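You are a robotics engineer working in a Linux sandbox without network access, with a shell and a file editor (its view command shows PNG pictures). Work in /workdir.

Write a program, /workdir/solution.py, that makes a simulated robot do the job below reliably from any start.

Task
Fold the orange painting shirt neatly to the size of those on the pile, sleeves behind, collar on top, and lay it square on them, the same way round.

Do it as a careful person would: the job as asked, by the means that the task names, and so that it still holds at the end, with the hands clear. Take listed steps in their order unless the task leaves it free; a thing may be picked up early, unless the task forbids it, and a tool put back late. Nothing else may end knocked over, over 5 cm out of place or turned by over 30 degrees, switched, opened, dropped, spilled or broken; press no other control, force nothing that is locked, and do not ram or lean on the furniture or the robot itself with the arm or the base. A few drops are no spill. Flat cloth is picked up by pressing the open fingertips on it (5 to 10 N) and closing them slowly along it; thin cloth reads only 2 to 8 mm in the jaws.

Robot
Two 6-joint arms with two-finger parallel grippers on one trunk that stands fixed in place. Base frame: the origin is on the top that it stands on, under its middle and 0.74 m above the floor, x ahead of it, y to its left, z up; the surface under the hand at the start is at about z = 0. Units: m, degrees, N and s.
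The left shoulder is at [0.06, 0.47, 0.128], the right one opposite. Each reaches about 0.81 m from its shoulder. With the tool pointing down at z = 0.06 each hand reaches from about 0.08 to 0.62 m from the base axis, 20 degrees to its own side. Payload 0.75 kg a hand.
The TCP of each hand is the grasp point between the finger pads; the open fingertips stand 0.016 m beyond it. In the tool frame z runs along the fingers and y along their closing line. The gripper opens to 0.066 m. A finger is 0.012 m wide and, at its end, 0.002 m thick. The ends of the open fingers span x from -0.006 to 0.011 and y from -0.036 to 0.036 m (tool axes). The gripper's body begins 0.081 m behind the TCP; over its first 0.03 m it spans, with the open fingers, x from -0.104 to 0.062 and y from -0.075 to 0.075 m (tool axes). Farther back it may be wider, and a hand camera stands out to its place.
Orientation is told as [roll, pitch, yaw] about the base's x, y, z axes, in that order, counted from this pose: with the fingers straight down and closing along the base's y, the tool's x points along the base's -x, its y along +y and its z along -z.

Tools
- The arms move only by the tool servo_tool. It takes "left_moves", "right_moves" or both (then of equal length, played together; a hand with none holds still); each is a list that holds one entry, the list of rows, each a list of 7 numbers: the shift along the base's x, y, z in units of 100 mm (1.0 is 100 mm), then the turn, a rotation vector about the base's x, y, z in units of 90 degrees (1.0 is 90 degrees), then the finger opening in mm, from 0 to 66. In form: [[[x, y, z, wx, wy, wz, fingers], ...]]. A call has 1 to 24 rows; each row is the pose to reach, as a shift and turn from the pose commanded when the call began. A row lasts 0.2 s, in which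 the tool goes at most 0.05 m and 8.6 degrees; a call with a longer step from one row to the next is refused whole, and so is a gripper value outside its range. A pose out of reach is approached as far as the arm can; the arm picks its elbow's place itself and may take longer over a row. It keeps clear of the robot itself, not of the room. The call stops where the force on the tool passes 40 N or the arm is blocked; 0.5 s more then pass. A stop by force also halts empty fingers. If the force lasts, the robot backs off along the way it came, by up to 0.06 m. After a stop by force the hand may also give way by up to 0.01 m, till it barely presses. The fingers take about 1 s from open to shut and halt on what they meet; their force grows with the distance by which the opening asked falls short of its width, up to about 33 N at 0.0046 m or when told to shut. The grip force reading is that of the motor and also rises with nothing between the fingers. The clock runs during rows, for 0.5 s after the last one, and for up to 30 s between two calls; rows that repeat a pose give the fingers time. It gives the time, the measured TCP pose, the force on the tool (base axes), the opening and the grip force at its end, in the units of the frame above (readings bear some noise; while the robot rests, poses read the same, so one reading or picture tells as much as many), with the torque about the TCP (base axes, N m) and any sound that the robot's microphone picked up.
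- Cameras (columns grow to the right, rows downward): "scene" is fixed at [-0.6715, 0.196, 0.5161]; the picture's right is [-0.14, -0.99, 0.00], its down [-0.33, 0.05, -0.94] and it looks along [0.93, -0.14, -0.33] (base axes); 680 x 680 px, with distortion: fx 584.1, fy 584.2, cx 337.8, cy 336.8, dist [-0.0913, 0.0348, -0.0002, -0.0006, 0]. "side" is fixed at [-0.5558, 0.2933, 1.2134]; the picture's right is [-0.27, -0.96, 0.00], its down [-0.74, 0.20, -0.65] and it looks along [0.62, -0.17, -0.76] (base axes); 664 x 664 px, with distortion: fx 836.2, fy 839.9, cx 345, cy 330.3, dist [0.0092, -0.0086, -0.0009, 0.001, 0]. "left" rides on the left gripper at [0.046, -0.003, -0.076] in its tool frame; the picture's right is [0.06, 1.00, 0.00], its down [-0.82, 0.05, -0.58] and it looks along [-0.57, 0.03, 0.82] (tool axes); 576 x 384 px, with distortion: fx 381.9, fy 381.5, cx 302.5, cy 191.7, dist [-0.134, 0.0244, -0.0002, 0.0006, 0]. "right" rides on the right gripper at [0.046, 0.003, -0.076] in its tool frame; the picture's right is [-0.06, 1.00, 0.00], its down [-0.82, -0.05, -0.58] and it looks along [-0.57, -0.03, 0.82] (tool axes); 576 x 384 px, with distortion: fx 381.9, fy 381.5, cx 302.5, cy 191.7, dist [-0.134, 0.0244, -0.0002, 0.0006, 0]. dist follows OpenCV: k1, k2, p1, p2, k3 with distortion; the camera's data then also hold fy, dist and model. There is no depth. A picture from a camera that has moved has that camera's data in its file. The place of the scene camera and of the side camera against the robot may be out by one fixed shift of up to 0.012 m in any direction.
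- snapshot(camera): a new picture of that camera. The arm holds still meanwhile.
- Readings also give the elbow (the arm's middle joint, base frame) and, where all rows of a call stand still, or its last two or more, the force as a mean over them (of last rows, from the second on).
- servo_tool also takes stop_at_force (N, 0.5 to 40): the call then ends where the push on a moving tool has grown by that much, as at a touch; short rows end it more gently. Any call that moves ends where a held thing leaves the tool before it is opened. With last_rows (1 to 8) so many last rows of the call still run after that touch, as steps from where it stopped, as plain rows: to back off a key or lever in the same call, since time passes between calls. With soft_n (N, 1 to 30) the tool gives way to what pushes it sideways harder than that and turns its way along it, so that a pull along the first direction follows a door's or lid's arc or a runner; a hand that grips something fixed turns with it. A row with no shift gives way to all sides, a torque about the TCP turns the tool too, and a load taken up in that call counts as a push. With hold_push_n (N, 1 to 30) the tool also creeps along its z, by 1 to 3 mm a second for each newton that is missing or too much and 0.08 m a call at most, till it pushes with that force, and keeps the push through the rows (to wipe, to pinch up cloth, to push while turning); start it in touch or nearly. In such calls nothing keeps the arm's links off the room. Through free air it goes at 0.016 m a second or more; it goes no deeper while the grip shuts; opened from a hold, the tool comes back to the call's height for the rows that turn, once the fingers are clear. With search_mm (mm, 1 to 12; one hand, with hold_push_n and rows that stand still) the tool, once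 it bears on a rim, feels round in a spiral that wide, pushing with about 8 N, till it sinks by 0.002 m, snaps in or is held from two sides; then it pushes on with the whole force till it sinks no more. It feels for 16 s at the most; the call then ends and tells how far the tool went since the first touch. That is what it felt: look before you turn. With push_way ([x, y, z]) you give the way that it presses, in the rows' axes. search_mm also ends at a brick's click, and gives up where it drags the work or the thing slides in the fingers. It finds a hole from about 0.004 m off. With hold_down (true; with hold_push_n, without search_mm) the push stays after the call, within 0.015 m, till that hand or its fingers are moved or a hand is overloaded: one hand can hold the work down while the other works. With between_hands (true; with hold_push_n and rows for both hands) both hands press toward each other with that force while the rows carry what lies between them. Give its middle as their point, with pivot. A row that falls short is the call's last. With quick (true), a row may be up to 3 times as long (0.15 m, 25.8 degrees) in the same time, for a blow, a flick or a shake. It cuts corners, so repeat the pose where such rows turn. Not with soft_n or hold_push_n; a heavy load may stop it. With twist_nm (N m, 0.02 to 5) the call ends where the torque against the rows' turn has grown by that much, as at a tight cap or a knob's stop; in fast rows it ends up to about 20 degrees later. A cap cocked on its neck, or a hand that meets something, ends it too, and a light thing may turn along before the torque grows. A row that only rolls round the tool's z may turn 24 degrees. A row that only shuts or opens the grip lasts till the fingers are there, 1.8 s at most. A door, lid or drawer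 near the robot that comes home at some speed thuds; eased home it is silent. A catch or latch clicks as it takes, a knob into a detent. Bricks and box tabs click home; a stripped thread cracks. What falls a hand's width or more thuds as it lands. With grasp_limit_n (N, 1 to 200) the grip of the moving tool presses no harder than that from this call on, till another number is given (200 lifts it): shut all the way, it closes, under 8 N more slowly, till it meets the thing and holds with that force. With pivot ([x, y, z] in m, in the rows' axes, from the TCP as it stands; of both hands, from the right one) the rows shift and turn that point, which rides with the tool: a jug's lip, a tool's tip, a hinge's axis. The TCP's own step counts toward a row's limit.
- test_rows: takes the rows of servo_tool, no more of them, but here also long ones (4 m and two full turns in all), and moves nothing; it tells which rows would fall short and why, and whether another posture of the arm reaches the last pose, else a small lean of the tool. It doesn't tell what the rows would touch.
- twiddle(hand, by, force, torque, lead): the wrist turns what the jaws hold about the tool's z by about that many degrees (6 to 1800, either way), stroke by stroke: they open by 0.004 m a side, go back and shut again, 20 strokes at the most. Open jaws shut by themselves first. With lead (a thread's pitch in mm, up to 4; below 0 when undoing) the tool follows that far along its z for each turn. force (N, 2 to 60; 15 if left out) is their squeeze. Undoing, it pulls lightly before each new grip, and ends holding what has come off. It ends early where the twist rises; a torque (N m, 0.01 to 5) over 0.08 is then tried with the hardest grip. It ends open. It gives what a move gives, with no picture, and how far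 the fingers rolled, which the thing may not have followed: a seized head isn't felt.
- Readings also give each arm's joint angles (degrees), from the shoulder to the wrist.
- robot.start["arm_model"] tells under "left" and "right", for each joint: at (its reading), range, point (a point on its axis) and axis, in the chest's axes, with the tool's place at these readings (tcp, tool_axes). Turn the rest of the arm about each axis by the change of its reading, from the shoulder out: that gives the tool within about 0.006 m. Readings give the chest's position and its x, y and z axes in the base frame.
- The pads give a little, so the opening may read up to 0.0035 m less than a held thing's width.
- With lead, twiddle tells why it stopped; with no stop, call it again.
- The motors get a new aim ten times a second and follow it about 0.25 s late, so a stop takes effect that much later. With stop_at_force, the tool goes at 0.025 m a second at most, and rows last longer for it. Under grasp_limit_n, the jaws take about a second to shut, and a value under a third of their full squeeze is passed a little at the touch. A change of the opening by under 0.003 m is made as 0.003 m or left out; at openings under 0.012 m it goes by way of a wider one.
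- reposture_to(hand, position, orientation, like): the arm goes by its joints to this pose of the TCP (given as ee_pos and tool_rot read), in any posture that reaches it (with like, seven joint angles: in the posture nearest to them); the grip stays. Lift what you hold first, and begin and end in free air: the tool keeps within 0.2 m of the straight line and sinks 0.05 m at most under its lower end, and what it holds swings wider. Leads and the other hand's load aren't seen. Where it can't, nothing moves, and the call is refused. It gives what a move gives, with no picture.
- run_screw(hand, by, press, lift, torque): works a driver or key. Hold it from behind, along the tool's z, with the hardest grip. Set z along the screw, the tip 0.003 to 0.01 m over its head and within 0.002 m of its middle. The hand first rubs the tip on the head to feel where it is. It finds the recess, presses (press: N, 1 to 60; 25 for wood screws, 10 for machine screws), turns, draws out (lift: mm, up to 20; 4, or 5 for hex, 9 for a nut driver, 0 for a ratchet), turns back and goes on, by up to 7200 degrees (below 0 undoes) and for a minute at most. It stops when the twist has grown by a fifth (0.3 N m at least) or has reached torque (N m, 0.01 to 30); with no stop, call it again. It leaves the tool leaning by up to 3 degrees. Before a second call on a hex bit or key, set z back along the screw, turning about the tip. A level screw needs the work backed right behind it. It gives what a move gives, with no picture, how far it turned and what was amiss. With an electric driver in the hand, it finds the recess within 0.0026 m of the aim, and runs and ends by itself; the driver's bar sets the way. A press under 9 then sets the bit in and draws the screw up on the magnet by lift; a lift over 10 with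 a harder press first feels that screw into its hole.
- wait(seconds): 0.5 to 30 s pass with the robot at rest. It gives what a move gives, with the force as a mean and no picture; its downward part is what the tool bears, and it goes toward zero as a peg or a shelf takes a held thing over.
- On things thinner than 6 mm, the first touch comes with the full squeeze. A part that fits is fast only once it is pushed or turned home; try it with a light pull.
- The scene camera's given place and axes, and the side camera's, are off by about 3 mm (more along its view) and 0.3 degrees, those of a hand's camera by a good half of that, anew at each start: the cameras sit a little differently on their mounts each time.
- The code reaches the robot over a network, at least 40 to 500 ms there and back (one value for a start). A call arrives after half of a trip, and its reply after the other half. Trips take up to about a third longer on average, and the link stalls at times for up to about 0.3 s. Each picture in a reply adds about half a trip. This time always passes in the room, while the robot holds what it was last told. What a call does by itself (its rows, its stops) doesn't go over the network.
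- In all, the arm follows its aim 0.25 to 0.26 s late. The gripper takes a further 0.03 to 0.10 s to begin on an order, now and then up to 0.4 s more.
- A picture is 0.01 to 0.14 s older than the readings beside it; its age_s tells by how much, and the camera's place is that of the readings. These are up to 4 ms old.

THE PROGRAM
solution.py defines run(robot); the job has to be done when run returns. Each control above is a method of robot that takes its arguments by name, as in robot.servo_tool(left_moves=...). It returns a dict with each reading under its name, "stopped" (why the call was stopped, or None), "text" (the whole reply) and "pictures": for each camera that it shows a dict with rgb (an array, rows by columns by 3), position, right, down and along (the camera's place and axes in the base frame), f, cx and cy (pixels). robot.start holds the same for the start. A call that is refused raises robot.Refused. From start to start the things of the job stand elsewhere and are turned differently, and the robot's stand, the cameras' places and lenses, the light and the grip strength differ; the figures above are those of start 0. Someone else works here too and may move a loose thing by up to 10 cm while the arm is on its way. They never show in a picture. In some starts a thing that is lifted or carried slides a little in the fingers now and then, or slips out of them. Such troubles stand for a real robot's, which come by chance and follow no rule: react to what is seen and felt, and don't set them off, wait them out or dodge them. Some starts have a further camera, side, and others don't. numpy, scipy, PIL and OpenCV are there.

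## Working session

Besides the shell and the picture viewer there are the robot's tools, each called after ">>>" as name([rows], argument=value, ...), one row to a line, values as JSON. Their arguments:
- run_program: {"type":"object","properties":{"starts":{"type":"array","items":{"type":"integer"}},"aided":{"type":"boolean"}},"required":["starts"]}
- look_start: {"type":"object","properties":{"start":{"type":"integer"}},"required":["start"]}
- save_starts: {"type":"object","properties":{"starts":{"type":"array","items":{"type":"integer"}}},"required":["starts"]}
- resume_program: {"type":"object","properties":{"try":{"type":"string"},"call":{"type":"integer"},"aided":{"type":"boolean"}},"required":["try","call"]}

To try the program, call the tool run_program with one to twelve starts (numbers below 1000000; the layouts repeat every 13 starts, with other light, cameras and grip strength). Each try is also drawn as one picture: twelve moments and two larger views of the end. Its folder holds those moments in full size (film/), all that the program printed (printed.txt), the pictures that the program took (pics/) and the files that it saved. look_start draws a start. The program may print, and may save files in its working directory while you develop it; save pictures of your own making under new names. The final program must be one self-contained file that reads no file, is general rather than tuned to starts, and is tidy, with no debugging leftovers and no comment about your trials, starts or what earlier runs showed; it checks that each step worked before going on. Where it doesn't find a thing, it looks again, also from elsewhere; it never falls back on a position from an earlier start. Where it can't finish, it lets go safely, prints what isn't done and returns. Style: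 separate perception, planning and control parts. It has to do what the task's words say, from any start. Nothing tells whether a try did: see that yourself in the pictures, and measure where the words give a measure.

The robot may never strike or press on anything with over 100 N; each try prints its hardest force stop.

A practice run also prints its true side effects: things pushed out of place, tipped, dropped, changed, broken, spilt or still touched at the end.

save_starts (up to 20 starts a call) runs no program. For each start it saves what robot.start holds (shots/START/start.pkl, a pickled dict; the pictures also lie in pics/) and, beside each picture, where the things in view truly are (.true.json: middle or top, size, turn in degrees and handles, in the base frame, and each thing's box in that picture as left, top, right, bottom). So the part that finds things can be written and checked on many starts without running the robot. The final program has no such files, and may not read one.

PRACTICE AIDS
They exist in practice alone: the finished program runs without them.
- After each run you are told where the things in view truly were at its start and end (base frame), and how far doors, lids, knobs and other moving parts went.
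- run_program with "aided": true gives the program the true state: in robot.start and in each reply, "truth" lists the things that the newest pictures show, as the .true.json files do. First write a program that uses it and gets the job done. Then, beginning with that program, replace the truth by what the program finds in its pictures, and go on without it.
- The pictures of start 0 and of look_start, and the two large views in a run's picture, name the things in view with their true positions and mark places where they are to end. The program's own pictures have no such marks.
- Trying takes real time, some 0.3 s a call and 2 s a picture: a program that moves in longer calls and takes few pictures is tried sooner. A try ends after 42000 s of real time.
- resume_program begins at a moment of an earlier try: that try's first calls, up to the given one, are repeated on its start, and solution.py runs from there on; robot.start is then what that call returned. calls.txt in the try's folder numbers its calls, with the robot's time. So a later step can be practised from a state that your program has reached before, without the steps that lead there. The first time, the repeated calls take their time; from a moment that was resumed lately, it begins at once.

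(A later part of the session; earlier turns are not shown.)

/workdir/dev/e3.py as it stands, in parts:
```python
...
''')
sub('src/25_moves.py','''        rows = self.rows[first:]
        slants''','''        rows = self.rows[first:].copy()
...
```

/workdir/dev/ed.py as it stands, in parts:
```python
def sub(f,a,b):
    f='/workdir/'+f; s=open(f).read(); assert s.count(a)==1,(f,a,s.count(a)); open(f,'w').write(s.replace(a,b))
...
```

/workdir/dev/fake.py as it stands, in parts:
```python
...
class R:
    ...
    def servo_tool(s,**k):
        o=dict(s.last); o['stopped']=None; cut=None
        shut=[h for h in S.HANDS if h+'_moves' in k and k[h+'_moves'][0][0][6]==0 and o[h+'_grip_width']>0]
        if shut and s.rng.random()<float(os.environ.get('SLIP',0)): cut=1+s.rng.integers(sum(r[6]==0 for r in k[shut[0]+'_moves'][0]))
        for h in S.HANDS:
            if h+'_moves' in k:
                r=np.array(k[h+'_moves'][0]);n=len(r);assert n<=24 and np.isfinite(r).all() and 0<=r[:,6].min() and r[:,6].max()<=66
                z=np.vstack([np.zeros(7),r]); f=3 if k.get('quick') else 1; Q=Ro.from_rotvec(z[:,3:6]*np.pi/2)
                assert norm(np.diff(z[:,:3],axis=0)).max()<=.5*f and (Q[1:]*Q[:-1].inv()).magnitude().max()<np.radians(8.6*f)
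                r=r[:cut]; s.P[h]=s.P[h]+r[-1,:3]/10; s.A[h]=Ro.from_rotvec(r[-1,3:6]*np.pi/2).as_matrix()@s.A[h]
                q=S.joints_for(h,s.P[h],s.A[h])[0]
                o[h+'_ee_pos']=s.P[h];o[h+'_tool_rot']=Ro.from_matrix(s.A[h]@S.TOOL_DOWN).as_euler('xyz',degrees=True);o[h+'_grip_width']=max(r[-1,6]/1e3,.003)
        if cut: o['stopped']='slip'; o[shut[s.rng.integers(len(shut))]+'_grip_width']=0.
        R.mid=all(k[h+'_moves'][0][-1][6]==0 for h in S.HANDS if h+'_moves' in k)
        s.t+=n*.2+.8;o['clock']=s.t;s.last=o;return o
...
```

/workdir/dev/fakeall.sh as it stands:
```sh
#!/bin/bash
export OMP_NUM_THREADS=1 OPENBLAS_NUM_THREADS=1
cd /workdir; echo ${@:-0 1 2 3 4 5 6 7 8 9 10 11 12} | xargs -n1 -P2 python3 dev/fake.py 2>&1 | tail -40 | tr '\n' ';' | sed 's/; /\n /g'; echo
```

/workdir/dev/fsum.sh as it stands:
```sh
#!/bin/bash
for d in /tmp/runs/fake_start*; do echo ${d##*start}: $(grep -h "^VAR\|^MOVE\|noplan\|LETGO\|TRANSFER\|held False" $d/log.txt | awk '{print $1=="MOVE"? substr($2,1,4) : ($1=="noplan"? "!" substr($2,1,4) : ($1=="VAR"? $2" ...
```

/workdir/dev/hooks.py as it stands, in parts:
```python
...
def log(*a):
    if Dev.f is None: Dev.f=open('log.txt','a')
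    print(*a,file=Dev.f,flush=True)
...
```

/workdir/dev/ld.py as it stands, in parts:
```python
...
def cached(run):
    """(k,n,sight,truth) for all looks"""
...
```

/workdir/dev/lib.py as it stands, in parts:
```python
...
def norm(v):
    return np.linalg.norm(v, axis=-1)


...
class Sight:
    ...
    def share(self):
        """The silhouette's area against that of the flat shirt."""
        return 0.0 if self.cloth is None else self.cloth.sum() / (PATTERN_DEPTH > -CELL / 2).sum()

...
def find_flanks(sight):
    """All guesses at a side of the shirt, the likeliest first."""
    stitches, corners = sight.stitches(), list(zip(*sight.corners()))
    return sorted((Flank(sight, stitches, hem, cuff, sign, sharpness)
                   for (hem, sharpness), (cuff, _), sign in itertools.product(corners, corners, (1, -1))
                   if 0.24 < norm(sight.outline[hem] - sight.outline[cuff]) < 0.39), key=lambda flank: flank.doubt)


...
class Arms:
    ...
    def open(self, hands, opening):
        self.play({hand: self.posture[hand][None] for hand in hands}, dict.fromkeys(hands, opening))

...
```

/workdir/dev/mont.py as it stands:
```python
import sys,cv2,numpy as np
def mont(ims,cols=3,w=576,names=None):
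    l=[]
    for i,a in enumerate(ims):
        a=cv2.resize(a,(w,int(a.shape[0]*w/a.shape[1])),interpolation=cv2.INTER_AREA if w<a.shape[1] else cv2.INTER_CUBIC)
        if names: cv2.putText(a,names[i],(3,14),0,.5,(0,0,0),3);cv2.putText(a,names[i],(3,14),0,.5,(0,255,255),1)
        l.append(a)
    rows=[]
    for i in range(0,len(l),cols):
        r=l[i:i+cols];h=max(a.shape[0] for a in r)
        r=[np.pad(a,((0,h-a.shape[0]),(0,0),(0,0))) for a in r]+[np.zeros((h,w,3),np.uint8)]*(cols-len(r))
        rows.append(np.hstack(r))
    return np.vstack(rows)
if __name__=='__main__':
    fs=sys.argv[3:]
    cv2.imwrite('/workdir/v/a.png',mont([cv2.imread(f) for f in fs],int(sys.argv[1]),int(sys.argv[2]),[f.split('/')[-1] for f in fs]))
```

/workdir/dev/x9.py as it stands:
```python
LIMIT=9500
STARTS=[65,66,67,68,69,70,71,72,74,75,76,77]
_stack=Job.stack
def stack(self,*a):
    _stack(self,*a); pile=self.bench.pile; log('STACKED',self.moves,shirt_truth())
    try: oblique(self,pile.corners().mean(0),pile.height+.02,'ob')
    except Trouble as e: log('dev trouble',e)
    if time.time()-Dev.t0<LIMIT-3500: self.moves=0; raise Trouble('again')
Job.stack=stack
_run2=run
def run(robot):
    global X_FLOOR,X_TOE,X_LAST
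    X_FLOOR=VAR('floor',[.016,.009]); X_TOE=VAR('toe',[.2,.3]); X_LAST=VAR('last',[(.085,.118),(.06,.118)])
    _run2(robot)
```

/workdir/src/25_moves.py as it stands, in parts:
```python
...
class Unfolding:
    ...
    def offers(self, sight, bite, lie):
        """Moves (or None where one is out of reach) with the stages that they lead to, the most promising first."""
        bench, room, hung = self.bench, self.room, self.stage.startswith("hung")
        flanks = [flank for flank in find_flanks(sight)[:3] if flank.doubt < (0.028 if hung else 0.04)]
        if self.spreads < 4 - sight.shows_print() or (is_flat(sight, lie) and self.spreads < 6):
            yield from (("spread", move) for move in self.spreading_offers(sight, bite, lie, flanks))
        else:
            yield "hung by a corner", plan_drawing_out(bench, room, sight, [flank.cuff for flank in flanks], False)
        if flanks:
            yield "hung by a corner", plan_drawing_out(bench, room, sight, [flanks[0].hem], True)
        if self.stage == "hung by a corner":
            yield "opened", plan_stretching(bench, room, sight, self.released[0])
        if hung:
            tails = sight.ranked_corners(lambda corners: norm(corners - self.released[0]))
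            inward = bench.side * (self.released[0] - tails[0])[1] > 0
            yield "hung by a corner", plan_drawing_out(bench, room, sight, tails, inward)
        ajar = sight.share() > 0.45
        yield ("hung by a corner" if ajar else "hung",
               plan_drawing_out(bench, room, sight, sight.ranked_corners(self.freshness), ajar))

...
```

```bash
cd /workdir; for k in 57 64; do grep -h "MOVE\|STATE" runs/021_start$k/log.txt | cut -c1-170 | head -46; echo; done
```

```text
STATE opened misfit 43.4 lack 304 share 0.2 print 0 flanks [(73, 155), (74, 192), (74, 192)]
MOVE drawing_out 0.98 44 from [[0.095, -0.077, 0.004]] to [[0.32, -0.5, 0.02]]
STATE hung misfit 41.1 lack 138 share 0.34 print 0 flanks [(50, 302), (56, 318), (57, 318)]
MOVE drawing_out 0.12 48 from [[0.181, -0.182, 0.004]] to [[0.18, -0.02, 0.02]]
STATE hung by a corner misfit 38.8 lack 200 share 0.39 print 0 flanks [(46, 13), (53, 158), (54, 353)]
MOVE stretching 0.13 36 from [[0.383, -0.413, 0.0], [0.185, -0.015, 0.0]] to [[0.087, -0.277, 0.012], [0.04, 0.08, 0.012]]
STATE opened misfit 34.0 lack 146 share 0.52 print 0 flanks [(27, 13), (39, 46), (48, 257)]
MOVE spreading 0.55 48 from [[0.338, 0.019, 0.0], [0.043, 0.107, 0.0]] to [[-0.029, -0.266, 0.012], [0.088, 0.035, 0.012]]
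STATE opened misfit 35.3 lack 179 share 0.55 print 0 flanks [(37, 14), (53, 336), (55, 429)]
MOVE spreading 0.34 48 from [[0.339, 0.021, 0.0], [0.046, 0.122, 0.0]] to [[-0.03, -0.265, 0.012], [0.088, 0.035, 0.012]]
STATE opened misfit 33.2 lack 168 share 0.56 print 0 flanks [(36, 15), (54, 432), (54, 337)]
MOVE drawing_out 1.97 54 from [[0.042, 0.106, 0.004]] to [[0.18, -0.02, 0.02]]
STATE hung by a corner misfit 42.0 lack 131 share 0.33 print 0 flanks [(46, 340), (51, 34), (54, 371)]
MOVE stretching 0.15 36 from [[0.284, -0.475, 0.0], [0.177, -0.018, 0.0]] to [[0.087, -0.277, 0.012], [0.04, 0.08, 0.012]]
STATE opened misfit 32.1 lack 148 share 0.6 print 0 flanks [(32, 20), (52, 446), (55, 164)]
MOVE spreading 0.67 48 from [[0.35, 0.021, 0.0], [0.041, 0.109, 0.0]] to [[-0.03, -0.265, 0.012], [0.088, 0.035, 0.012]]
STATE opened misfit 31.4 lack 155 share 0.61 print 0 flanks [(37, 24), (54, 450), (54, 164)]
MOVE spreading 0.71 48 from [[0.354, 0.027, 0.0], [0.041, 0.115, 0.0]] to [[-0.029, -0.266, 0.012], [0.088, 0.035, 0.012]]
STATE opened misfit 31.1 lack 158 share 0.61 print 0 flanks [(35, 23), (54, 454), (54, 162)]
MOVE drawing_out 1.0 54 from [[0.036, 0.097, 0.004]] to [[0.18, -0.02, 0.02]]
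STATE hung by a corner misfit 36.6 lack 208 share 0.37 print 0 flanks [(53, 280), (53, 121), (60, 331)]
MOVE stretching 0.14 37 from [[0.294, -0.456, 0.0], [0.174, -0.027, 0.0]] to [[0.087, -0.277, 0.012], [0.04, 0.08, 0.012]]
STATE opened misfit 35.9 lack 149 share 0.48 print 0 flanks [(42, 29), (48, 253), (51, 393)]
MOVE drawing_out 0.02 49 from [[0.348, -0.016, 0.004]] to [[0.18, -0.02, 0.02]]
STATE hung by a corner misfit 43.0 lack 182 share 0.31 print 26 flanks [(48, 278), (51, 341), (57, 328)]
MOVE stretching 4.08 36 from [[0.239, -0.472, 0.0], [0.175, -0.015, 0.0]] to [[0.087, -0.277, 0.012], [0.04, 0.08, 0.012]]
STATE opened misfit 43.2 lack 181 share 0.31 print 17 flanks [(46, 283), (53, 345), (55, 196)]
MOVE drawing_out 0.02 43 from [[0.168, -0.012, 0.004]] to [[0.32, -0.5, 0.02]]
STATE hung misfit 42.2 lack 158 share 0.3 print 389 flanks [(47, 179), (53, 327), (57, 161)]
MOVE drawing_out 0.1 49 from [[0.206, -0.108, 0.004]] to [[0.18, -0.02, 0.02]]
STATE hung by a corner misfit 34.2 lack 135 share 0.37 print 977 flanks [(46, 168), (49, 199), (49, 108)]
MOVE stretching 0.13 36 from [[0.372, -0.418, 0.0], [0.178, -0.018, 0.0]] to [[0.087, -0.277, 0.012], [0.04, 0.08, 0.012]]
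STATE opened misfit 32.7 lack 141 share 0.61 print 0 flanks [(37, 53), (42, 265), (54, 410)]
MOVE spreading 0.68 49 from [[0.336, 0.041, 0.0], [0.032, 0.107, 0.0]] to [[-0.028, -0.266, 0.012], [0.088, 0.035, 0.012]]
STATE opened misfit 32.1 lack 104 share 0.61 print 0 flanks [(32, 39), (55, 412), (58, 312)]
MOVE spreading 0.68 49 from [[0.336, 0.046, 0.0], [0.036, 0.111, 0.0]] to [[-0.03, -0.265, 0.012], [0.088, 0.035, 0.012]]
STATE opened misfit 31.0 lack 102 share 0.63 print 0 flanks [(36, 40), (51, 332), (56, 423)]
MOVE drawing_out 2.98 54 from [[0.035, 0.103, 0.004]] to [[0.18, -0.02, 0.02]]
STATE hung by a corner misfit 36.2 lack 219 share 0.39 print 0 flanks [(56, 35), (56, 35), (59, 342)]
MOVE stretching 0.14 36 from [[0.275, -0.461, 0.0], [0.181, -0.026, 0.0]] to [[0.087, -0.277, 0.012], [0.04, 0.08, 0.012]]
STATE opened misfit 35.5 lack 127 share 0.59 print 0 flanks [(37, 41), (47, 265), (54, 410)]
MOVE spreading 1.06 47 from [[0.366, 0.011, 0.0], [0.046, 0.114, 0.0]] to [[-0.015, -0.267, 0.012], [0.088, 0.035, 0.012]]
STATE opened misfit 34.7 lack 115 share 0.59 print 0 flanks [(50, 266), (52, 41), (59, 199)]
MOVE drawing_out 0.08 50 from [[0.369, 0.021, 0.004]] to [[0.18, -0.02, 0.02]]
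STATE hung by a corner misfit 40.5 lack 213 share 0.4 print 0 flanks [(51, 175), (53, 197), (60, 197)]
MOVE stretching 0.14 37 from [[0.286, -0.451, 0.0], [0.169, -0.016, 0.0]] to [[0.087, -0.277, 0.012], [0.04, 0.08, 0.012]]

STATE opened misfit 42.0 lack 213 share 0.19 print 0 flanks [(74, 155), (74, 192), (75, 192)]
MOVE drawing_out 0.1 44 from [[0.118, -0.144, 0.004]] to [[0.32, -0.5, 0.02]]
STATE hung misfit 33.1 lack 180 share 0.37 print 66 flanks [(55, 157), (56, 299), (57, 115)]
MOVE drawing_out 0.11 48 from [[0.198, -0.149, 0.004]] to [[0.18, -0.02, 0.02]]
STATE hung by a corner misfit 33.7 lack 183 share 0.36 print 491 flanks [(54, 137), (56, 323), (56, 69)]
MOVE stretching 5.75 37 from [[0.224, -0.469, 0.0], [0.179, -0.017, 0.0]] to [[0.12, -0.299, 0.012], [0.12, 0.06, 0.012]]
STATE opened misfit 31.8 lack 154 share 0.45 print 386 flanks [(33, 91), (37, 298), (40, 9)]
MOVE spreading 5.99 45 from [[0.205, -0.376, 0.0], [0.348, -0.157, 0.0]] to [[-0.007, -0.286, 0.012], [0.111, -0.007, 0.012]]
STATE spread misfit 22.6 lack 71 share 0.63 print 0 flanks [(39, 43), (48, 7), (48, 62)]
MOVE drawing_out 0.08 49 from [[0.38, -0.076, 0.004]] to [[0.18, -0.02, 0.02]]
STATE hung by a corner misfit 44.8 lack 183 share 0.33 print 0 flanks [(44, 351), (51, 293), (54, 184)]
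MOVE stretching 0.07 37 from [[0.265, -0.403, 0.0], [0.18, -0.01, 0.0]] to [[0.12, -0.299, 0.012], [0.12, 0.06, 0.012]]
STATE hung by a corner misfit 45.1 lack 166 share 0.32 print 0 flanks [(47, 358), (49, 302), (52, 302)]
MOVE stretching 0.07 37 from [[0.265, -0.396, 0.0], [0.181, -0.013, 0.0]] to [[0.12, -0.299, 0.012], [0.12, 0.06, 0.012]]
STATE opened misfit 44.0 lack 170 share 0.35 print 0 flanks [(45, 288), (47, 322), (47, 58)]
MOVE drawing_out 0.04 46 from [[0.222, -0.308, 0.004]] to [[0.32, -0.5, 0.02]]
STATE hung misfit 37.2 lack 157 share 0.37 print 0 flanks [(44, 94), (56, 94), (60, 323)]
MOVE drawing_out 0.07 49 from [[0.082, -0.156, 0.004]] to [[0.18, -0.02, 0.02]]
STATE hung by a corner misfit 37.9 lack 209 share 0.39 print 0 flanks [(58, 117), (60, 117), (64, 117)]
MOVE stretching 0.09 37 from [[0.314, -0.443, 0.0], [0.176, -0.019, 0.0]] to [[0.12, -0.299, 0.012], [0.12, 0.06, 0.012]]
STATE opened misfit 33.5 lack 119 share 0.54 print 0 flanks [(54, 373), (58, 364), (58, 198)]
MOVE drawing_out 0.09 50 from [[0.291, 0.02, 0.004]] to [[0.18, -0.02, 0.02]]
STATE hung by a corner misfit 45.3 lack 144 share 0.27 print 60 flanks [(49, 116), (52, 302), (52, 116)]
MOVE stretching 2.2 37 from [[0.252, -0.418, 0.0], [0.178, -0.02, 0.0]] to [[0.12, -0.299, 0.012], [0.12, 0.06, 0.012]]
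STATE opened misfit 33.6 lack 166 share 0.49 print 141 flanks [(28, 9), (52, 338), (54, 308)]
MOVE drawing_out 0.04 46 from [[0.353, -0.244, 0.004]] to [[0.18, -0.02, 0.02]]
STATE hung by a corner misfit 40.2 lack 226 share 0.29 print 763 flanks [(46, 10), (52, 10), (55, 46)]
MOVE stretching 0.3 37 from [[0.256, -0.398, 0.0], [0.173, -0.008, 0.0]] to [[0.12, -0.299, 0.012], [0.12, 0.06, 0.012]]
STATE opened misfit 41.9 lack 211 share 0.29 print 765 flanks [(46, 18), (51, 18), (54, 293)]
MOVE drawing_out 0.02 43 from [[0.164, 0.002, 0.004]] to [[0.32, -0.5, 0.02]]
STATE hung misfit 41.9 lack 158 share 0.37 print 0 flanks []
MOVE drawing_out 0.06 49 from [[0.102, -0.137, 0.004]] to [[0.18, -0.02, 0.02]]
STATE hung by a corner misfit 38.5 lack 138 share 0.35 print 0 flanks [(57, 447), (62, 380), (62, 380)]
MOVE stretching 0.09 37 from [[0.361, -0.464, 0.0], [0.177, -0.023, 0.0]] to [[0.12, -0.299, 0.012], [0.12, 0.06, 0.012]]
STATE opened misfit 31.9 lack 127 share 0.52 print 0 flanks [(38, 25), (46, 343), (49, 214)]
MOVE drawing_out 1.0 46 from [[0.117, -0.301, 0.004]] to [[0.18, -0.02, 0.02]]
STATE opened misfit 31.8 lack 126 share 0.52 print 0 flanks [(38, 25), (46, 343), (50, 222)]
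MOVE drawing_out 1.0 46 from [[0.117, -0.302, 0.004]] to [[0.18, -0.02, 0.02]]
STATE hung by a corner misfit 39.5 lack 175 share 0.33 print 0 flanks [(55, 55), (55, 141), (57, 351)]
MOVE stretching 0.07 37 from [[0.381, -0.351, 0.0], [0.17, -0.01, 0.0]] to [[0.12, -0.299, 0.012], [0.12, 0.06, 0.012]]
STATE opened misfit 35.5 lack 207 share 0.46 print 0 flanks [(30, 8), (50, 238), (54, 132)]
MOVE spreading 0.66 46 from [[0.211, -0.348, 0.0], [0.347, -0.064, 0.0]] to [[-0.008, -0.286, 0.012], [0.115, 0.015, 0.012]]
STATE spread misfit 16.2 lack 55 share 0.84 print 899 flanks [(28, 11), (43, 41), (48, 353)]
MOVE spreading 0.26 39 from [[0.364, -0.308, 0.0], [0.364, 0.015, 0.0]] to [[0.02, -0.261, 0.012], [0.139, 0.026, 0.012]]
MOVE side_fold 0.1 15 from [[0.365, -0.339, 0.0], [0.364, -0.029, 0.0]] to [[0.171, -0.284, 0.018], [0.331, -0.019, 0.014]]
MOVE side_fold 0.27 12 from [[0.043, -0.269, 0.0], [0.146, 0.036, 0.0]] to [[0.148, -0.3, 0.018], [0.234, 0.009, 0.014]]
```

```bash
cd /workdir/dev; cat ld.py; cat t8.py | head -30
```

```text
import sys,glob,pickle,os
sys.path.insert(0,'/workdir/dev')
from lib import *
from mont import mont
def ldv(f):
    d=pickle.load(open(f,'rb')); v=View.__new__(View); v.__dict__.update(d); v.rgb=cv2.imdecode(d['rgb'],1); return v
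def vw(run,k,n): return ldv(glob.glob(f'/workdir/runs/{run:03d}_start{k}/d/v{n:03d}_*.pkl')[0])
def patch(v,c,ang,w,h,z=.004,s=.001):
    """picture up = heading ang"""
    i,j=np.indices((int(h/s),int(w/s))); u=heading(ang)
    P=np.asarray(c)[:2]+((h/2-i*s)[...,None])*u+((w/2-j*s)[...,None])*across(u)
    return v.sample(at_height(P,z))[...,::-1].copy()
def grid(a,step=50):
    a=a.copy(); a[::step,::3]=(0,255,255); a[::3,::step]=(0,255,255); return a
def sight_of(run,k,n):
    nos,h,b=pickle.load(open(f'/workdir/runs/{run:03d}_start{k}/d/look{n:03d}.pkl','rb'))
    s=Sight(unpack_bench(b),h)
    for i in nos: s.add(vw(run,k,i))
    return s
def looks(run):
    import re
    return sorted((int(re.search(r'start(\d+)',f).group(1)),int(re.search(r'look(\d+)',f).group(1))) for f in glob.glob(f'/workdir/runs/{run:03d}_start*/d/look*.pkl'))
def cached(run):
    """(k,n,sight,truth) for all looks"""
    import zlib
    out=[]; os.makedirs('/tmp/c',exist_ok=True)
    for k,n in looks(run):
        f=f'/tmp/c/{run}_{k}_{n}.z'
        if not os.path.exists(f):
            s=sight_of(run,k,n); t=next((t for t in s.views[-1].truth or [] if 'painting' in t['name']),None)
            open(f,'wb').write(zlib.compress(pickle.dumps((s.rgb,s.quality.astype(np.float16),s.height,pack_bench(s.bench),t)),1))
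        rgb,q,h,b,t=pickle.loads(zlib.decompress(open(f,'rb').read()))
        s=Sight(unpack_bench(b),h); s.rgb=rgb; s.quality=q.astype(float); s.trace_cloth()
        yield k,n,s,t
from ld import *
import re,lib
lib.log=lambda *a:None
for run in (17,20):
  L={(k,n):s for k,n,s,t in cached(run) if glob.glob(f'/workdir/runs/{run:03d}_start{k}/m{n:03d}_[fs][li][ad][te]*')}
  lie=None
  for (k,n),s in sorted(L.items()):
    name=glob.glob(f'/workdir/runs/{run:03d}_start{k}/m{n:03d}_[fs][li][ad][te]*')[0].split('_')[-1]
    if name.startswith('flat'): lie=fit_flat(s); signs=list(np.sign(lie.frame.ahead[1])*np.array([-1,1])); continue
    fold=side_fold(lie,signs.pop(0),s.bench.pile.width)
    lie=Lie(lie.frame,lie.folds+[fold],lie.strain).refined(s).refined(s)
    lanes,lack=np.abs(PATTERN_RIM[:,1]),lie.lack(s); body,ex=lack[lanes<.16],np.maximum(-lie.depth(s.rim),0)
    print(run,k,n,name,is_flat(s,lie,.004),f'{(body.mean()+ex.mean())*1e3:.1f} {body.max()*1e3:.0f} {ex.max()*1e3:.0f} {lack[lanes<.11].max()*1e3:.0f}',lie.strain.round(2))
```

```bash
cd /workdir/dev; cat > t12.py <<'EOF'
from ld import *
import re,lib,ast
lib.log=lambda *a:None
for run in map(int,sys.argv[1:]):
  prev={}
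  for f in glob.glob(f'/workdir/runs/{run:03d}_start*/log.txt'):
    k=int(re.search(r'start(\d+)',f).group(1)); mv=None; done=None; n=0
    for l in open(f):
        if l.startswith('MOVE'): mv=(l.split()[1],np.array(ast.literal_eval(re.search(r' to (\[\[.*\]\])',l).group(1)))[:,:2]); done=None
        if l.startswith('held True'): done=mv
        m=re.match(r'#(\d+) view',l)
        if m: prev[k,int(m.group(1))]=done
  for k,n,s,t in cached(run):
    p=prev.get((k,n))
    if not p or p[0]!='stretching' or not t: continue
    C=np.array(t['own_corners'])[:,:2]
    err=lambda f: round(1e3*min(max(norm(f.hem-C[i]),norm(f.cuff-C[j])) for i,j in((0,3),(1,2))))
    near=lambda x: 'FS'[np.argmin(norm(p[1]-x))] if norm(p[1]-x).min()<.06 else '-'
    held=''.join('hhcc'[np.argmin(norm(C-x))] if norm(C-x).min()<.07 else '?' for x in p[1])
    print(run,k,n,f'{s.bench.front:.2f}',held,f'sh{s.share():.2f}',' | '.join(f'{f.doubt*1e3:.0f} {near(f.hem)}{near(f.cuff)} {"OK" if err(f)<55 else "x"}' for f in find_flanks(s)[:3]))
EOF
./py t12.py 17 20 21
```

```text
17 26 117 0.64 hc sh0.73 16 F- OK | 51 -- x | 54 S- x
17 26 143 0.64 hc sh0.67 20 F- OK | 52 -F x | 54 -- x
17 26 169 0.64 hc sh0.68 23 F- OK | 50 -- x | 52 -F x
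17 26 195 0.64 hc sh0.63 47 F- x | 53 -- x | 55 -- x
17 26 221 0.64 h? sh0.77 20 -- OK | 45 F- x | 46 -F x
17 26 247 0.64 hc sh0.72 18 F- OK | 52 -- x | 55 -F x
17 26 271 0.64 hc sh0.68 15 F- OK | 57 -- x | 58 S- x
17 26 297 0.64 hc sh0.63 38 F- OK | 54 -- x | 55 -F x
17 27 81 0.58 ?h sh0.57 49 S- x | 52 -- OK | 53 -S x
17 27 105 0.58 ch sh0.55 36 S- OK | 53 -- x | 62 -S x
17 27 219 0.58 ch sh0.70 17 S- OK | 51 -- x | 54 -F x
Traceback (most recent call last):
  File "/workdir/dev/t12.py", line 20, in <module>
    print(run,k,n,f'{s.bench.front:.2f}',held,f'sh{s.share():.2f}',' | '.join(f'{f.doubt*1e3:.0f} {near(f.hem)}{near(f.cuff)} {"OK" if err(f)<55 else "x"}' for f in find_flanks(s)[:3]))
                                                                                                                                                                     ~~~~~~~~~~~^^^
  File "/workdir/dev/lib.py", line 717, in find_flanks
    stitches, corners = sight.stitches(), list(zip(*sight.corners()))
                        ~~~~~~~~~~~~~~^^
  File "/workdir/dev/lib.py", line 607, in stitches
    rim = ndimage.gaussian_filter1d(self.outline, 2, axis=0, mode="wrap")
    return correlate1d(input, weights, axis, output, mode, cval, 0)
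    axis = normalize_axis_index(axis, input.ndim)
    raise AxisError(msg)
numpy.exceptions.AxisError: axis 0 is out of bounds for array of dimension 0
```

```bash
cd /workdir/dev; sed -i "s/or not t: continue/or not t or s.cloth is None: continue/" t12.py; ./py t12.py 17 > /tmp/a.txt & ./py t12.py 20 21 > /tmp/b.txt; wait; cat /tmp/a.txt /tmp/b.txt | awk '$7>26'; cat /tmp/a.txt /tmp/b.txt | awk '$7<=26 {n[$8 $9]++} END {for(k in n) print k,n[k]}'
```

```text
17 26 195 0.64 hc sh0.63 47 F- x | 53 -- x | 55 -- x
17 26 297 0.64 hc sh0.63 38 F- OK | 54 -- x | 55 -F x
17 27 81 0.58 ?h sh0.57 49 S- x | 52 -- OK | 53 -S x
17 27 105 0.58 ch sh0.55 36 S- OK | 53 -- x | 62 -S x
17 29 321 0.64 hc sh0.68 28 F- OK | 48 -F x | 52 -- x
17 30 230 0.64 hc sh0.68 32 F- OK | 55 -F x | 56 -- x
17 31 73 0.40 ch sh0.34 42 S- OK | 49 S- x | 55 -- x
17 31 108 0.40 cc sh0.63 28 -S OK | 38 -F OK | 43 -- x
17 31 132 0.40 cc sh0.64 29 -S OK | 36 -F OK | 45 -- x
17 31 156 0.40 cc sh0.62 31 -S OK | 36 -F OK | 43 -- x
17 31 192 0.40 hc sh0.31 48 F- x | 53 S- x | 60 -- x
17 33 77 0.59 ?h sh0.53 47 S- OK | 47 -- OK | 54 -F x
17 33 101 0.59 ?h sh0.52 36 -- OK | 52 -- x | 54 -- x
17 35 105 0.64 ch sh0.55 51 S- OK | 56 -- x | 58 S- OK
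17 35 131 0.64 cc sh0.74 44 -S OK | 47 -F OK | 57 -- x
17 36 105 0.64 ?h sh0.52 46 S- OK | 48 -- OK | 60 -- x
17 36 129 0.64 ?h sh0.60 36 -- OK | 48 -- x | 48 S- x
17 36 284 0.64 cc sh0.82 33 -S OK | 35 -F OK | 44 -- x
17 36 308 0.64 cc sh0.79 34 -F OK | 40 -S OK | 47 -- x
17 38 241 0.40 hc sh0.59 36 F- OK | 51 -- x | 53 S- x
20 39 79 0.64 ch sh0.40 47 S- x | 56 F- x | 57 F- x
20 39 114 0.64 hc sh0.45 41 F- OK | 52 -- x | 53 -- x
20 39 147 0.64 hc sh0.70 32 F- OK | 52 -- x | 52 -F x
20 40 146 0.58 h? sh0.56 31 F- OK | 47 F- OK | 48 S- x
20 41 198 0.45 ch sh0.37 46 F- x | 46 F- x | 47 -- x
20 41 235 0.45 ch sh0.34 42 S- x | 43 -- x | 48 -- x
20 41 270 0.45 h? sh0.60 42 -- OK | 53 F- x | 55 -- x
20 42 222 0.65 ?h sh0.55 30 -- OK | 46 -- x | 49 -S x
20 44 123 0.40 h? sh0.44 33 -- OK | 40 SF x | 41 SF x
20 45 255 0.45 hc sh0.57 53 -- x | 55 S- x | 55 -- x
20 48 77 0.64 ?h sh0.65 28 -- OK | 45 -- x | 49 -S x
20 48 193 0.64 hc sh0.38 48 F- OK | 52 F- OK | 54 F- x
20 48 250 0.64 ch sh0.37 63 -S x | 64 S- x | 65 S- x
20 48 285 0.64 ?h sh0.52 36 -- OK | 48 -- x | 51 S- OK
20 49 313 0.64 ch sh0.72 29 S- OK | 43 S- OK | 48 -S x
20 50 73 0.45 ch sh0.56 29 S- OK | 52 -- x | 55 -S x
20 50 246 0.45 ?h sh0.38 48 -F x | 54 -- x | 58 -- x
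20 51 73 0.40 ch sh0.54 29 S- OK | 50 -- x | 51 F- x
21 52 79 0.64 ch sh0.65 29 S- OK | 54 -S x | 58 -- x
21 52 255 0.64 ?h sh0.37 41 S- OK | 48 S- OK | 49 S- OK
21 52 346 0.64 ch sh0.61 45 S- x | 56 -- x | 59 -S x
21 54 75 0.45 ?h sh0.49 35 -- OK | 42 S- OK | 49 S- OK
21 55 281 0.65 ?h sh0.60 30 -- OK | 48 -- x | 49 F- x
21 56 77 0.64 ?h sh0.40 39 S- OK | 44 F- x | 54 -- x
21 56 226 0.64 hc sh0.54 31 F- OK | 53 -- x | 55 -- x
21 57 73 0.40 ch sh0.52 27 S- OK | 39 S- OK | 48 SF x
21 57 119 0.40 ch sh0.60 32 S- OK | 52 -- x | 55 -F x
21 57 163 0.40 ch sh0.48 42 S- OK | 48 SF x | 51 -- x
21 57 224 0.40 ch sh0.61 37 S- OK | 42 SF x | 54 -- x
21 57 270 0.40 ch sh0.59 37 S- OK | 47 SF x | 54 -- x
21 57 304 0.40 cc sh0.70 45 -S OK | 46 -- x | 47 F- x
21 57 328 0.40 ?h sh0.45 37 S- x | 46 -- x | 50 -- x
21 57 368 0.40 cc sh0.71 37 -S OK | 38 -- x | 43 F- x
21 58 73 0.46 ?h sh0.48 33 -- OK | 36 -- x | 42 S- x
21 61 77 0.64 ch sh0.55 39 S- OK | 50 -- x | 54 -- OK
21 61 217 0.64 ?h sh0.64 32 -- OK | 43 S- x | 55 -S x
21 62 165 0.64 ?h sh0.53 48 -- OK | 49 S- OK | 55 -- x
21 62 189 0.64 ?h sh0.62 29 -- OK | 43 S- x | 49 -- x
21 63 230 0.45 ?c sh0.49 52 -- x | 54 S- x | 54 F- x
21 63 254 0.45 ?h sh0.35 40 S- OK | 41 F- x | 51 -- x
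21 63 336 0.45 ?h sh0.55 45 -- OK | 47 S- x | 50 -- x
21 63 360 0.45 cc sh0.64 38 -S OK | 40 -- x | 43 S- x
21 64 73 0.40 ?h sh0.45 33 -- x | 37 SF x | 40 -- OK
21 64 121 0.40 ?h sh0.35 45 SF x | 47 F- x | 47 S- x
21 64 154 0.40 hc sh0.54 54 S- x | 58 -- x | 58 -- x
21 64 176 0.40 h? sh0.49 28 -- OK | 52 -- x | 54 -F x
21 64 235 0.40 hc sh0.52 38 F- OK | 46 S- x | 49 -- x
21 64 270 0.40 ?h sh0.46 30 -- OK | 50 S- x | 54 SF x
-FOK 1
S-OK 20
--OK 6
F-x 1
F-OK 26
```

```bash
cd /workdir/dev; python3 - <<'EOF'
from ed import *
sub('src/25_moves.py','''        flanks = [flank for flank in find_flanks(sight)[:3] if flank.doubt < (0.028 if hung else 0.04)]
''','''        most_doubt = 0.028 if hung else 0.04 if sight.share() < 0.42 else 0.0485
        flanks = [flank for flank in find_flanks(sight)[:3] if flank.doubt < most_doubt]
''')
EOF
./build.sh dev/x9.py; LIMIT=60 ./fakeall.sh 0 5; SLIP=0.15 LIMIT=60 ./fakeall.sh 11 3; ./fsum.sh 0
```

```text
built
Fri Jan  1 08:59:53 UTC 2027
dev time limit;5 ok 61;dev time limit;0 ok 62;
dev time limit;11 ok 60;dev time limit;3 ok 62;
0: floor=0.016 toe=0.2 last=(0.06,0.118) draw draw stre spre spre side side towi !half half refo carr MISS carr MISS carr MISS [ the fingers got no hold on the folded shirt] draw draw stre spre side side towi !half
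11: floor=0.009 toe=0.3 last=(0.085,0.118) draw [ a move was cut short (slip)] draw [ a move was cut short (slip)] draw [ a move was cut short (slip)] draw [ a move was cut short (slip)] draw [ a move was cut short (slip)] draw draw [ a move was cut short (slip)] draw draw stre spre spre side [ a move was cut short (slip)] side side [ a move was cut short (slip)] spre [ a move was cut short (slip)] spre [ a move was cut
3: floor=0.016 toe=0.3 last=(0.06,0.118) draw [ a move was cut short (slip)] draw [ a move was cut short (slip)] draw draw [ a move was cut short (slip)] draw draw stre spre [ a move was cut short (slip)] spre spre [ a move was cut short (slip)] spre [ a move was cut short (slip)] spre side side towi !half half carr MISS
5: floor=0.009 toe=0.3 last=(0.085,0.118) draw draw stre spre spre side side towi half refo carr MISS carr MISS carr MISS [ the fingers got no hold on the folded shirt] draw draw stre spre side
```

```bash
cd /workdir/dev; sed -i 's#max(r\[-1,6\]/1e3,.003)#max(r[-1,6]/1e3,.006)#' fake.py; LIMIT=55 ./fakeall.sh 0 5; ./fsum.sh 0 | grep "^0\|^5"; grep -h "STACKED" /tmp/runs/fake_start{0,5}/log.txt; tail -3 /workdir/solution.py
```

```text
The shirt lies on the pile.;0 ok 40;Not done: the shirt is not folded and on the pile, as the shirt was not found.;5 ok 116;
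0: floor=0.016 toe=0.2 last=(0.06,0.118) draw draw stre spre spre side side towi !half half refo carr
5: floor=0.009 toe=0.3 last=(0.085,0.118) draw draw stre spre spre side side towi half refo carr [ the shirt does not lie square on the pile] clea [ the shirt was not found] [ the shirt was not found] [ the shirt was not found] [ the shirt was not found] [ the shirt was not found] [ the shirt was not found] [ the shirt was not found] [ the shirt was not found] [ the shirt was not found] [ the shirt was not found] [ the
STACKED 11 None
    global X_FLOOR,X_TOE,X_LAST
    X_FLOOR=VAR('floor',[.016,.009]); X_TOE=VAR('toe',[.2,.3]); X_LAST=VAR('last',[(.085,.118),(.06,.118)])
    _run2(robot)
```

```bash
cd /workdir; grep -h "TOP\|PACKET\|BENCH" /tmp/runs/fake_start{0,5}/log.txt | cut -c1-220
```

```text
BENCH -0.055 0.645 (np.float64(-0.255), np.float64(0.645)) left [ 0.241  -0.1582] 7.057319023188944 0.03606090311788574 0.05099999999999992 0.184 {'left': array([-0., -0.,  0.,  0., -0.,  0.]), 'right': array([-0.,  0., 
PACKET True False [0.228 0.222] -83.8 L 0.266 W 0.184 bulge 0.000 tips [ 0.2659  0.0478  0.2661 -0.0562] widths [0.182 0.182 0.184] flower [ 0.096  -0.0046] ang 0.1 skew -0.010 stray 0.010 gap 0.020 None
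PACKET True True [0.231 0.196] -83.8 L 0.240 W 0.184 bulge 0.001 tips [ 0.2402  0.0476  0.2405 -0.0564] widths [0.184 0.184 0.184] flower [ 0.0704 -0.0047] ang 0.1 skew -0.011 stray 0.010 gap 0.020 None
TOP overhang 0.004 shift [-0.0143  0.0047] turn -0.1 gaps 0.019
BENCH -0.258 0.4 (np.float64(-0.458), np.float64(0.65)) right [0.1499 0.2512] -146.1632742443682 0.03613832000665057 0.05099999999999992 0.184 {'left': array([-0., -0.,  0., -0., -0., -0.]), 'right': array([-0., -0.,  0.
PACKET True False [ 0.203 -0.201] 81.0 L 0.255 W 0.184 bulge 0.002 tips [ 0.255  0.048  0.255 -0.05 ] widths [0.185 0.185 0.183] flower [0.0965 0.0046] ang -0.3 skew 0.005 stray 0.012 gap 0.094 None
PACKET True True [ 0.207 -0.174] 80.6 L 0.228 W 0.183 bulge 0.001 tips [ 0.228  0.048  0.228 -0.05 ] widths [0.184 0.183 0.183] flower [0.0694 0.0041] ang 0.0 skew 0.005 stray 0.011 gap 0.094 None
TOP overhang 0.003 shift [-0.0194 -0.0041] turn -0.0 gaps 0.021
```

>>> run_program(starts=[65,66,67,68,69,70,71,72,74,75,76,77], aided=true)

```text
start 65: the program ran to its end; ended at 668 s after 267 calls; force stops 0; side effects: none; picture: runs/022_start65/film.png
truly, at the start (base frame, m): orange painting shirt middle [0.197, 0.194, 0.028], its own corners (two of the hem, then the upper outer ends) [[0.133, 0.184, 0.002], [0.195, 0.116, 0.002], [0.234, 0.104, 0.001], [0.123, 0.25, 0.001]], the middle of its top edge [0.297, 0.217, 0.002], 20% lying open; green paint pot middle [0.273, -0.74, 0.024], turned 90.0 degrees; blue paint pot middle [0.199, -0.74, 0.024], turned 90.0 degrees; folded orange shirt middle [0.241, -0.158, 0.031], turned -83.0 degrees; pink paint pot middle [0.31, -0.81, 0.024], turned 90.0 degrees; folded orange shirt middle [0.253, -0.148, 0.01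], turned -86.0 degrees; red paint pot middle [0.236, -0.81, 0.024], turned 90.0 degrees; black paint pot middle [0.125, -0.74, 0.024], turned 90.0 degrees
truly, at the end (base frame, m): orange painting shirt middle [0.424, 0.294, 0.005], its own corners (two of the hem, then the upper outer ends) [[0.461, 0.034, 0.006], [0.333, 0.26, 0.006], [0.604, 0.509, 0.021], [0.195, 0.251, 0.004]], the middle of its top edge [0.358, 0.453, 0.002], 70% lying open; folded orange shirt middle [0.241, -0.158, 0.031], turned -83.0 degrees; folded orange shirt middle [0.253, -0.148, 0.01], turned -86.0 degrees
dev time limit

start 66: the program ran to its end; ended at 664 s after 285 calls; force stops 0; side effects: none; picture: runs/022_start66/film.png
truly, at the start (base frame, m): orange painting shirt middle [0.127, 0.1, 0.028], its own corners (two of the hem, then the upper outer ends) [[0.069, 0.13, 0.002], [0.08, 0.039, 0.002], [0.105, 0.006, 0.001], [0.1, 0.189, 0.001]], the middle of its top edge [0.221, 0.06, 0.002], 21% lying open; folded orange shirt middle [0.136, -0.265, 0.031], turned -100.0 degrees; folded orange shirt middle [0.145, -0.267, 0.01], turned -103.0 degrees
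truly, at the end (base frame, m): orange painting shirt middle [0.275, 0.197, 0.016], its own corners (two of the hem, then the upper outer ends) [[0.333, 0.363, 0.002], [0.265, 0.232, 0.002], [0.201, -0.05, 0.015], [0.335, 0.335, 0.002]], the middle of its top edge [0.265, 0.133, 0.002], 34% lying open; folded orange shirt middle [0.136, -0.265, 0.031], turned -100.0 degrees; folded orange shirt middle [0.145, -0.267, 0.01], turned -103.0 degrees
dev time limit

start 67: the program ran to its end; ended at 636 s after 285 calls; force stops 0; side effects: none; picture: runs/022_start67/film.png
truly, at the start (base frame, m): orange painting shirt middle [0.191, -0.222, 0.028], its own corners (two of the hem, then the upper outer ends) [[0.256, -0.231, 0.002], [0.216, -0.148, 0.002], [0.182, -0.126, 0.001], [0.246, -0.297, 0.001]], the middle of its top edge [0.09, -0.215, 0.002], 21% lying open; orange paint pot middle [0.349, 0.74, 0.024], turned -90.0 degrees; folded orange shirt middle [0.21, 0.25, 0.031], turned 77.0 degrees; folded orange shirt middle [0.2, 0.25, 0.01], turned 74.0 degrees; blue paint pot middle [0.201, 0.74, 0.024], turned -90.0 degrees
truly, at the end (base frame, m): orange painting shirt middle [0.203, -0.152, 0.008], its own corners (two of the hem, then the upper outer ends) [[0.204, 0.066, 0.008], [0.242, 0.06, 0.01], [0.144, -0.245, 0.015], [0.255, -0.251, 0.017]], the middle of its top edge [0.187, -0.344, 0.002], 50% lying open; folded orange shirt middle [0.204, 0.25, 0.031], turned 78.0 degrees
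dev time limit

start 68: the program ran to its end; ended at 695 s after 310 calls; force stops 0; side effects: none; picture: runs/022_start68/film.png
truly, at the start (base frame, m): orange painting shirt middle [0.189, 0.07, 0.028], its own corners (two of the hem, then the upper outer ends) [[0.124, 0.071, 0.002], [0.173, -0.006, 0.002], [0.21, -0.025, 0.001], [0.126, 0.138, 0.001]], the middle of its top edge [0.291, 0.074, 0.002], 20% lying open; folded orange shirt middle [0.29, -0.299, 0.031], turned -64.0 degrees; folded orange shirt middle [0.297, -0.294, 0.01], turned -66.0 degrees; green paint pot middle [0.273, -0.84, 0.024], turned 90.0 degrees
truly, at the end (base frame, m): orange painting shirt middle [0.185, -0.021, 0.014], its own corners (two of the hem, then the upper outer ends) [[0.2, -0.064, 0.008], [0.157, -0.062, 0.004], [0.16, -0.034, 0.009], [0.132, -0.06, 0.019]], the middle of its top edge [0.176, -0.15, 0.002], 29% lying open
dev time limit

start 69: the program ran to its end; ended at 655 s after 252 calls; force stops 0; side effects: none; picture: runs/022_start69/film.png
truly, at the start (base frame, m): orange painting shirt middle [0.222, 0.113, 0.028], its own corners (two of the hem, then the upper outer ends) [[0.169, 0.152, 0.002], [0.166, 0.06, 0.002], [0.186, 0.024, 0.001], [0.209, 0.206, 0.001]], the middle of its top edge [0.309, 0.06, 0.002], 20% lying open; folded orange shirt middle [0.28, -0.243, 0.031], turned -118.0 degrees; folded orange shirt middle [0.289, -0.24, 0.01], turned -120.0 degrees
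truly, at the end (base frame, m): orange painting shirt middle [0.235, 0.124, 0.023], its own corners (two of the hem, then the upper outer ends) [[0.242, 0.25, 0.002], [0.171, 0.213, 0.002], [0.328, 0.089, 0.001], [0.197, 0.043, 0.023]], the middle of its top edge [0.249, 0.014, 0.007], 33% lying open; folded orange shirt middle [0.291, -0.249, 0.031], turned -114.0 degrees; folded orange shirt middle [0.3, -0.245, 0.01], turned -117.0 degrees
dev time limit

start 70: the program ran to its end; ended at 645 s after 251 calls; force stops 0; side effects: none; picture: runs/022_start70/film.png
truly, at the start (base frame, m): orange painting shirt middle [0.203, -0.112, 0.028], its own corners (two of the hem, then the upper outer ends) [[0.266, -0.129, 0.002], [0.237, -0.042, 0.002], [0.206, -0.016, 0.001], [0.248, -0.194, 0.001]], the middle of its top edge [0.103, -0.092, 0.002], 20% lying open; folded orange shirt middle [0.15, 0.251, 0.031], turned 124.0 degrees; orange paint pot middle [0.299, 0.79, 0.024], turned -90.0 degrees; folded orange shirt middle [0.146, 0.245, 0.01], turned 122.0 degrees
truly, at the end (base frame, m): orange painting shirt middle [0.192, -0.122, 0.01], its own corners (two of the hem, then the upper outer ends) [[0.254, 0.094, 0.002], [0.068, 0.058, 0.007], [0.208, -0.215, 0.003], [0.383, -0.205, 0.001]], the middle of its top edge [0.144, -0.297, 0.008], 59% lying open
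dev time limit

start 71: the program ran to its end; ended at 657 s after 278 calls; force stops 1, the hardest at 40 N; side effects: none; picture: runs/022_start71/film.png
truly, at the start (base frame, m): orange painting shirt middle [0.215, -0.261, 0.028], its own corners (two of the hem, then the upper outer ends) [[0.28, -0.268, 0.002], [0.238, -0.187, 0.002], [0.204, -0.165, 0.001], [0.272, -0.335, 0.001]], the middle of its top edge [0.113, -0.256, 0.002], 20% lying open; folded orange shirt middle [0.219, 0.263, 0.031], turned 93.0 degrees; orange paint pot middle [0.349, 0.74, 0.024], turned -90.0 degrees; folded orange shirt middle [0.208, 0.257, 0.01], turned 90.0 degrees; black paint pot middle [0.275, 0.74, 0.024], turned -90.0 degrees; blue paint pot middle [0.201, 0.74, 0.024], turned -90.0 degrees; purple paint pot middle [0.386, 0.81, 0.024], turned -90.0 degrees; teal paint pot middle [0.312, 0.81, 0.024], turned -90.0 degrees
truly, at the end (base frame, m): orange painting shirt middle [0.251, -0.098, 0.008], its own corners (two of the hem, then the upper outer ends) [[0.312, -0.049, 0.002], [0.089, 0.103, 0.002], [0.438, 0.046, 0.01], [0.145, -0.328, 0.013]], the middle of its top edge [0.378, -0.207, 0.002], 65% lying open
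dev time limit

start 72: the program ran to its end; ended at 715 s after 277 calls; force stops 0; side effects: none; picture: runs/022_start72/film.png
truly, at the start (base frame, m): orange painting shirt middle [0.145, 0.095, 0.028], its own corners (two of the hem, then the upper outer ends) [[0.087, 0.125, 0.002], [0.098, 0.034, 0.002], [0.122, 0.001, 0.001], [0.118, 0.184, 0.001]], the middle of its top edge [0.239, 0.055, 0.002], 21% lying open; folded orange shirt middle [0.192, -0.236, 0.031], turned -80.0 degrees; folded orange shirt middle [0.203, -0.224, 0.01], turned -83.0 degrees; green paint pot middle [0.223, -0.79, 0.024], turned 90.0 degrees; blue paint pot middle [0.149, -0.79, 0.024], turned 90.0 degrees
truly, at the end (base frame, m): orange painting shirt middle [0.162, -0.229, 0.062], its own corners (two of the hem, then the upper outer ends) [[0.21, -0.182, 0.046], [0.107, -0.222, 0.043], [0.143, -0.279, 0.043], [0.154, -0.246, 0.046]], the middle of its top edge [0.274, -0.212, 0.043], 26% lying open; folded orange shirt middle [0.192, -0.236, 0.031], turned -80.0 degrees; folded orange shirt middle [0.203, -0.224, 0.01], turned -83.0 degrees
The shirt lies on the pile.

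start 74: the program ran to its end; ended at 647 s after 290 calls; force stops 0; side effects: none; picture: runs/022_start74/film.png
truly, at the start (base frame, m): orange painting shirt middle [0.199, 0.123, 0.028], its own corners (two of the hem, then the upper outer ends) [[0.135, 0.138, 0.002], [0.168, 0.052, 0.002], [0.199, 0.026, 0.001], [0.151, 0.203, 0.001]], the middle of its top edge [0.3, 0.106, 0.002], 21% lying open; folded orange shirt middle [0.279, -0.297, 0.031], turned -108.0 degrees; folded orange shirt middle [0.288, -0.296, 0.01], turned -110.0 degrees; green paint pot middle [0.273, -0.84, 0.024], turned 90.0 degrees
truly, at the end (base frame, m): orange painting shirt middle [0.221, 0.115, 0.004], its own corners (two of the hem, then the upper outer ends) [[0.373, -0.109, 0.003], [0.077, -0.094, 0.013], [-0.015, 0.235, 0.012], [0.462, 0.206, 0.004]], the middle of its top edge [0.23, 0.301, 0.003], 93% lying open
dev time limit

start 75: the program ran to its end; ended at 704 s after 319 calls; force stops 0; side effects: none; picture: runs/022_start75/film.png
truly, at the start (base frame, m): orange painting shirt middle [0.189, 0.184, 0.028], its own corners (two of the hem, then the upper outer ends) [[0.124, 0.181, 0.002], [0.179, 0.107, 0.002], [0.216, 0.091, 0.001], [0.121, 0.248, 0.001]], the middle of its top edge [0.291, 0.196, 0.002], 20% lying open; folded orange shirt middle [0.213, -0.253, 0.031], turned -62.0 degrees; folded orange shirt middle [0.22, -0.248, 0.01], turned -65.0 degrees
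truly, at the end (base frame, m): orange painting shirt middle [0.292, 0.362, 0.02], its own corners (two of the hem, then the upper outer ends) [[0.232, 0.266, 0.004], [0.215, 0.382, 0.006], [0.233, 0.366, 0.02], [0.284, 0.25, 0.001]], the middle of its top edge [0.218, 0.269, 0.014], 27% lying open; folded orange shirt middle [0.213, -0.253, 0.031], turned -62.0 degrees; folded orange shirt middle [0.22, -0.248, 0.01], turned -65.0 degrees
dev time limit

start 76: the program ran to its end; ended at 669 s after 301 calls; force stops 0; side effects: none; picture: runs/022_start76/film.png
truly, at the start (base frame, m): orange painting shirt middle [0.194, -0.232, 0.028], its own corners (two of the hem, then the upper outer ends) [[0.259, -0.242, 0.002], [0.22, -0.159, 0.002], [0.186, -0.136, 0.001], [0.248, -0.308, 0.001]], the middle of its top edge [0.093, -0.224, 0.002], 20% lying open; orange paint pot middle [0.349, 0.74, 0.024], turned -90.0 degrees; black paint pot middle [0.275, 0.74, 0.024], turned -90.0 degrees; blue paint pot middle [0.201, 0.74, 0.024], turned -90.0 degrees; purple paint pot middle [0.386, 0.81, 0.024], turned -90.0 degrees; folded orange shirt middle [0.154, 0.21, 0.031], turned 77.0 degrees; teal paint pot middle [0.312, 0.81, 0.024], turned -90.0 degrees
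truly, at the end (base frame, m): orange painting shirt middle [0.202, -0.177, 0.004], its own corners (two of the hem, then the upper outer ends) [[0.085, 0.056, 0.015], [0.373, 0.033, 0.002], [0.436, -0.308, 0.001], [-0.031, -0.272, 0.01]], the middle of its top edge [0.178, -0.368, 0.002], 95% lying open; folded orange shirt middle [0.154, 0.21, 0.031], turned 77.0 degrees; folded orange shirt middle [0.145, 0.211, 0.01], turned 74.0 degrees
dev time limit

start 77: the program ran to its end; ended at 797 s after 428 calls; force stops 0; side effects: painting shirt on the floor; picture: runs/022_start77/film.png
truly, at the start (base frame, m): orange painting shirt middle [0.223, -0.184, 0.028], its own corners (two of the hem, then the upper outer ends) [[0.285, -0.204, 0.002], [0.26, -0.115, 0.002], [0.23, -0.087, 0.001], [0.264, -0.267, 0.001]], the middle of its top edge [0.124, -0.159, 0.002], 20% lying open; orange paint pot middle [0.299, 0.79, 0.024], turned -90.0 degrees; black paint pot middle [0.225, 0.79, 0.024], turned -90.0 degrees; folded orange shirt middle [0.099, 0.221, 0.031], turned 119.0 degrees; purple paint pot middle [0.336, 0.86, 0.024], turned -90.0 degrees; folded orange shirt middle [0.093, 0.216, 0.01], turned 116.0 degrees; blue paint pot middle [0.151, 0.79, 0.024], turned -90.0 degrees; teal paint pot middle [0.262, 0.86, 0.024], turned -90.0 degrees
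truly, at the end (base frame, m): orange painting shirt middle [0.424, -0.113, -0.712], its own corners (two of the hem, then the upper outer ends) [[0.475, -0.099, -0.66], [0.467, -0.206, -0.726], [0.451, -0.085, -0.739], [0.41, -0.2, -0.737]], the middle of its top edge [0.364, -0.103, -0.734], 20% lying open; folded orange shirt middle [0.099, 0.221, 0.031], turned 119.0 degrees; folded orange shirt middle [0.093, 0.216, 0.01], turned 116.0 degrees
Not done: the shirt is not folded and on the pile, as the shirt was not found.
```

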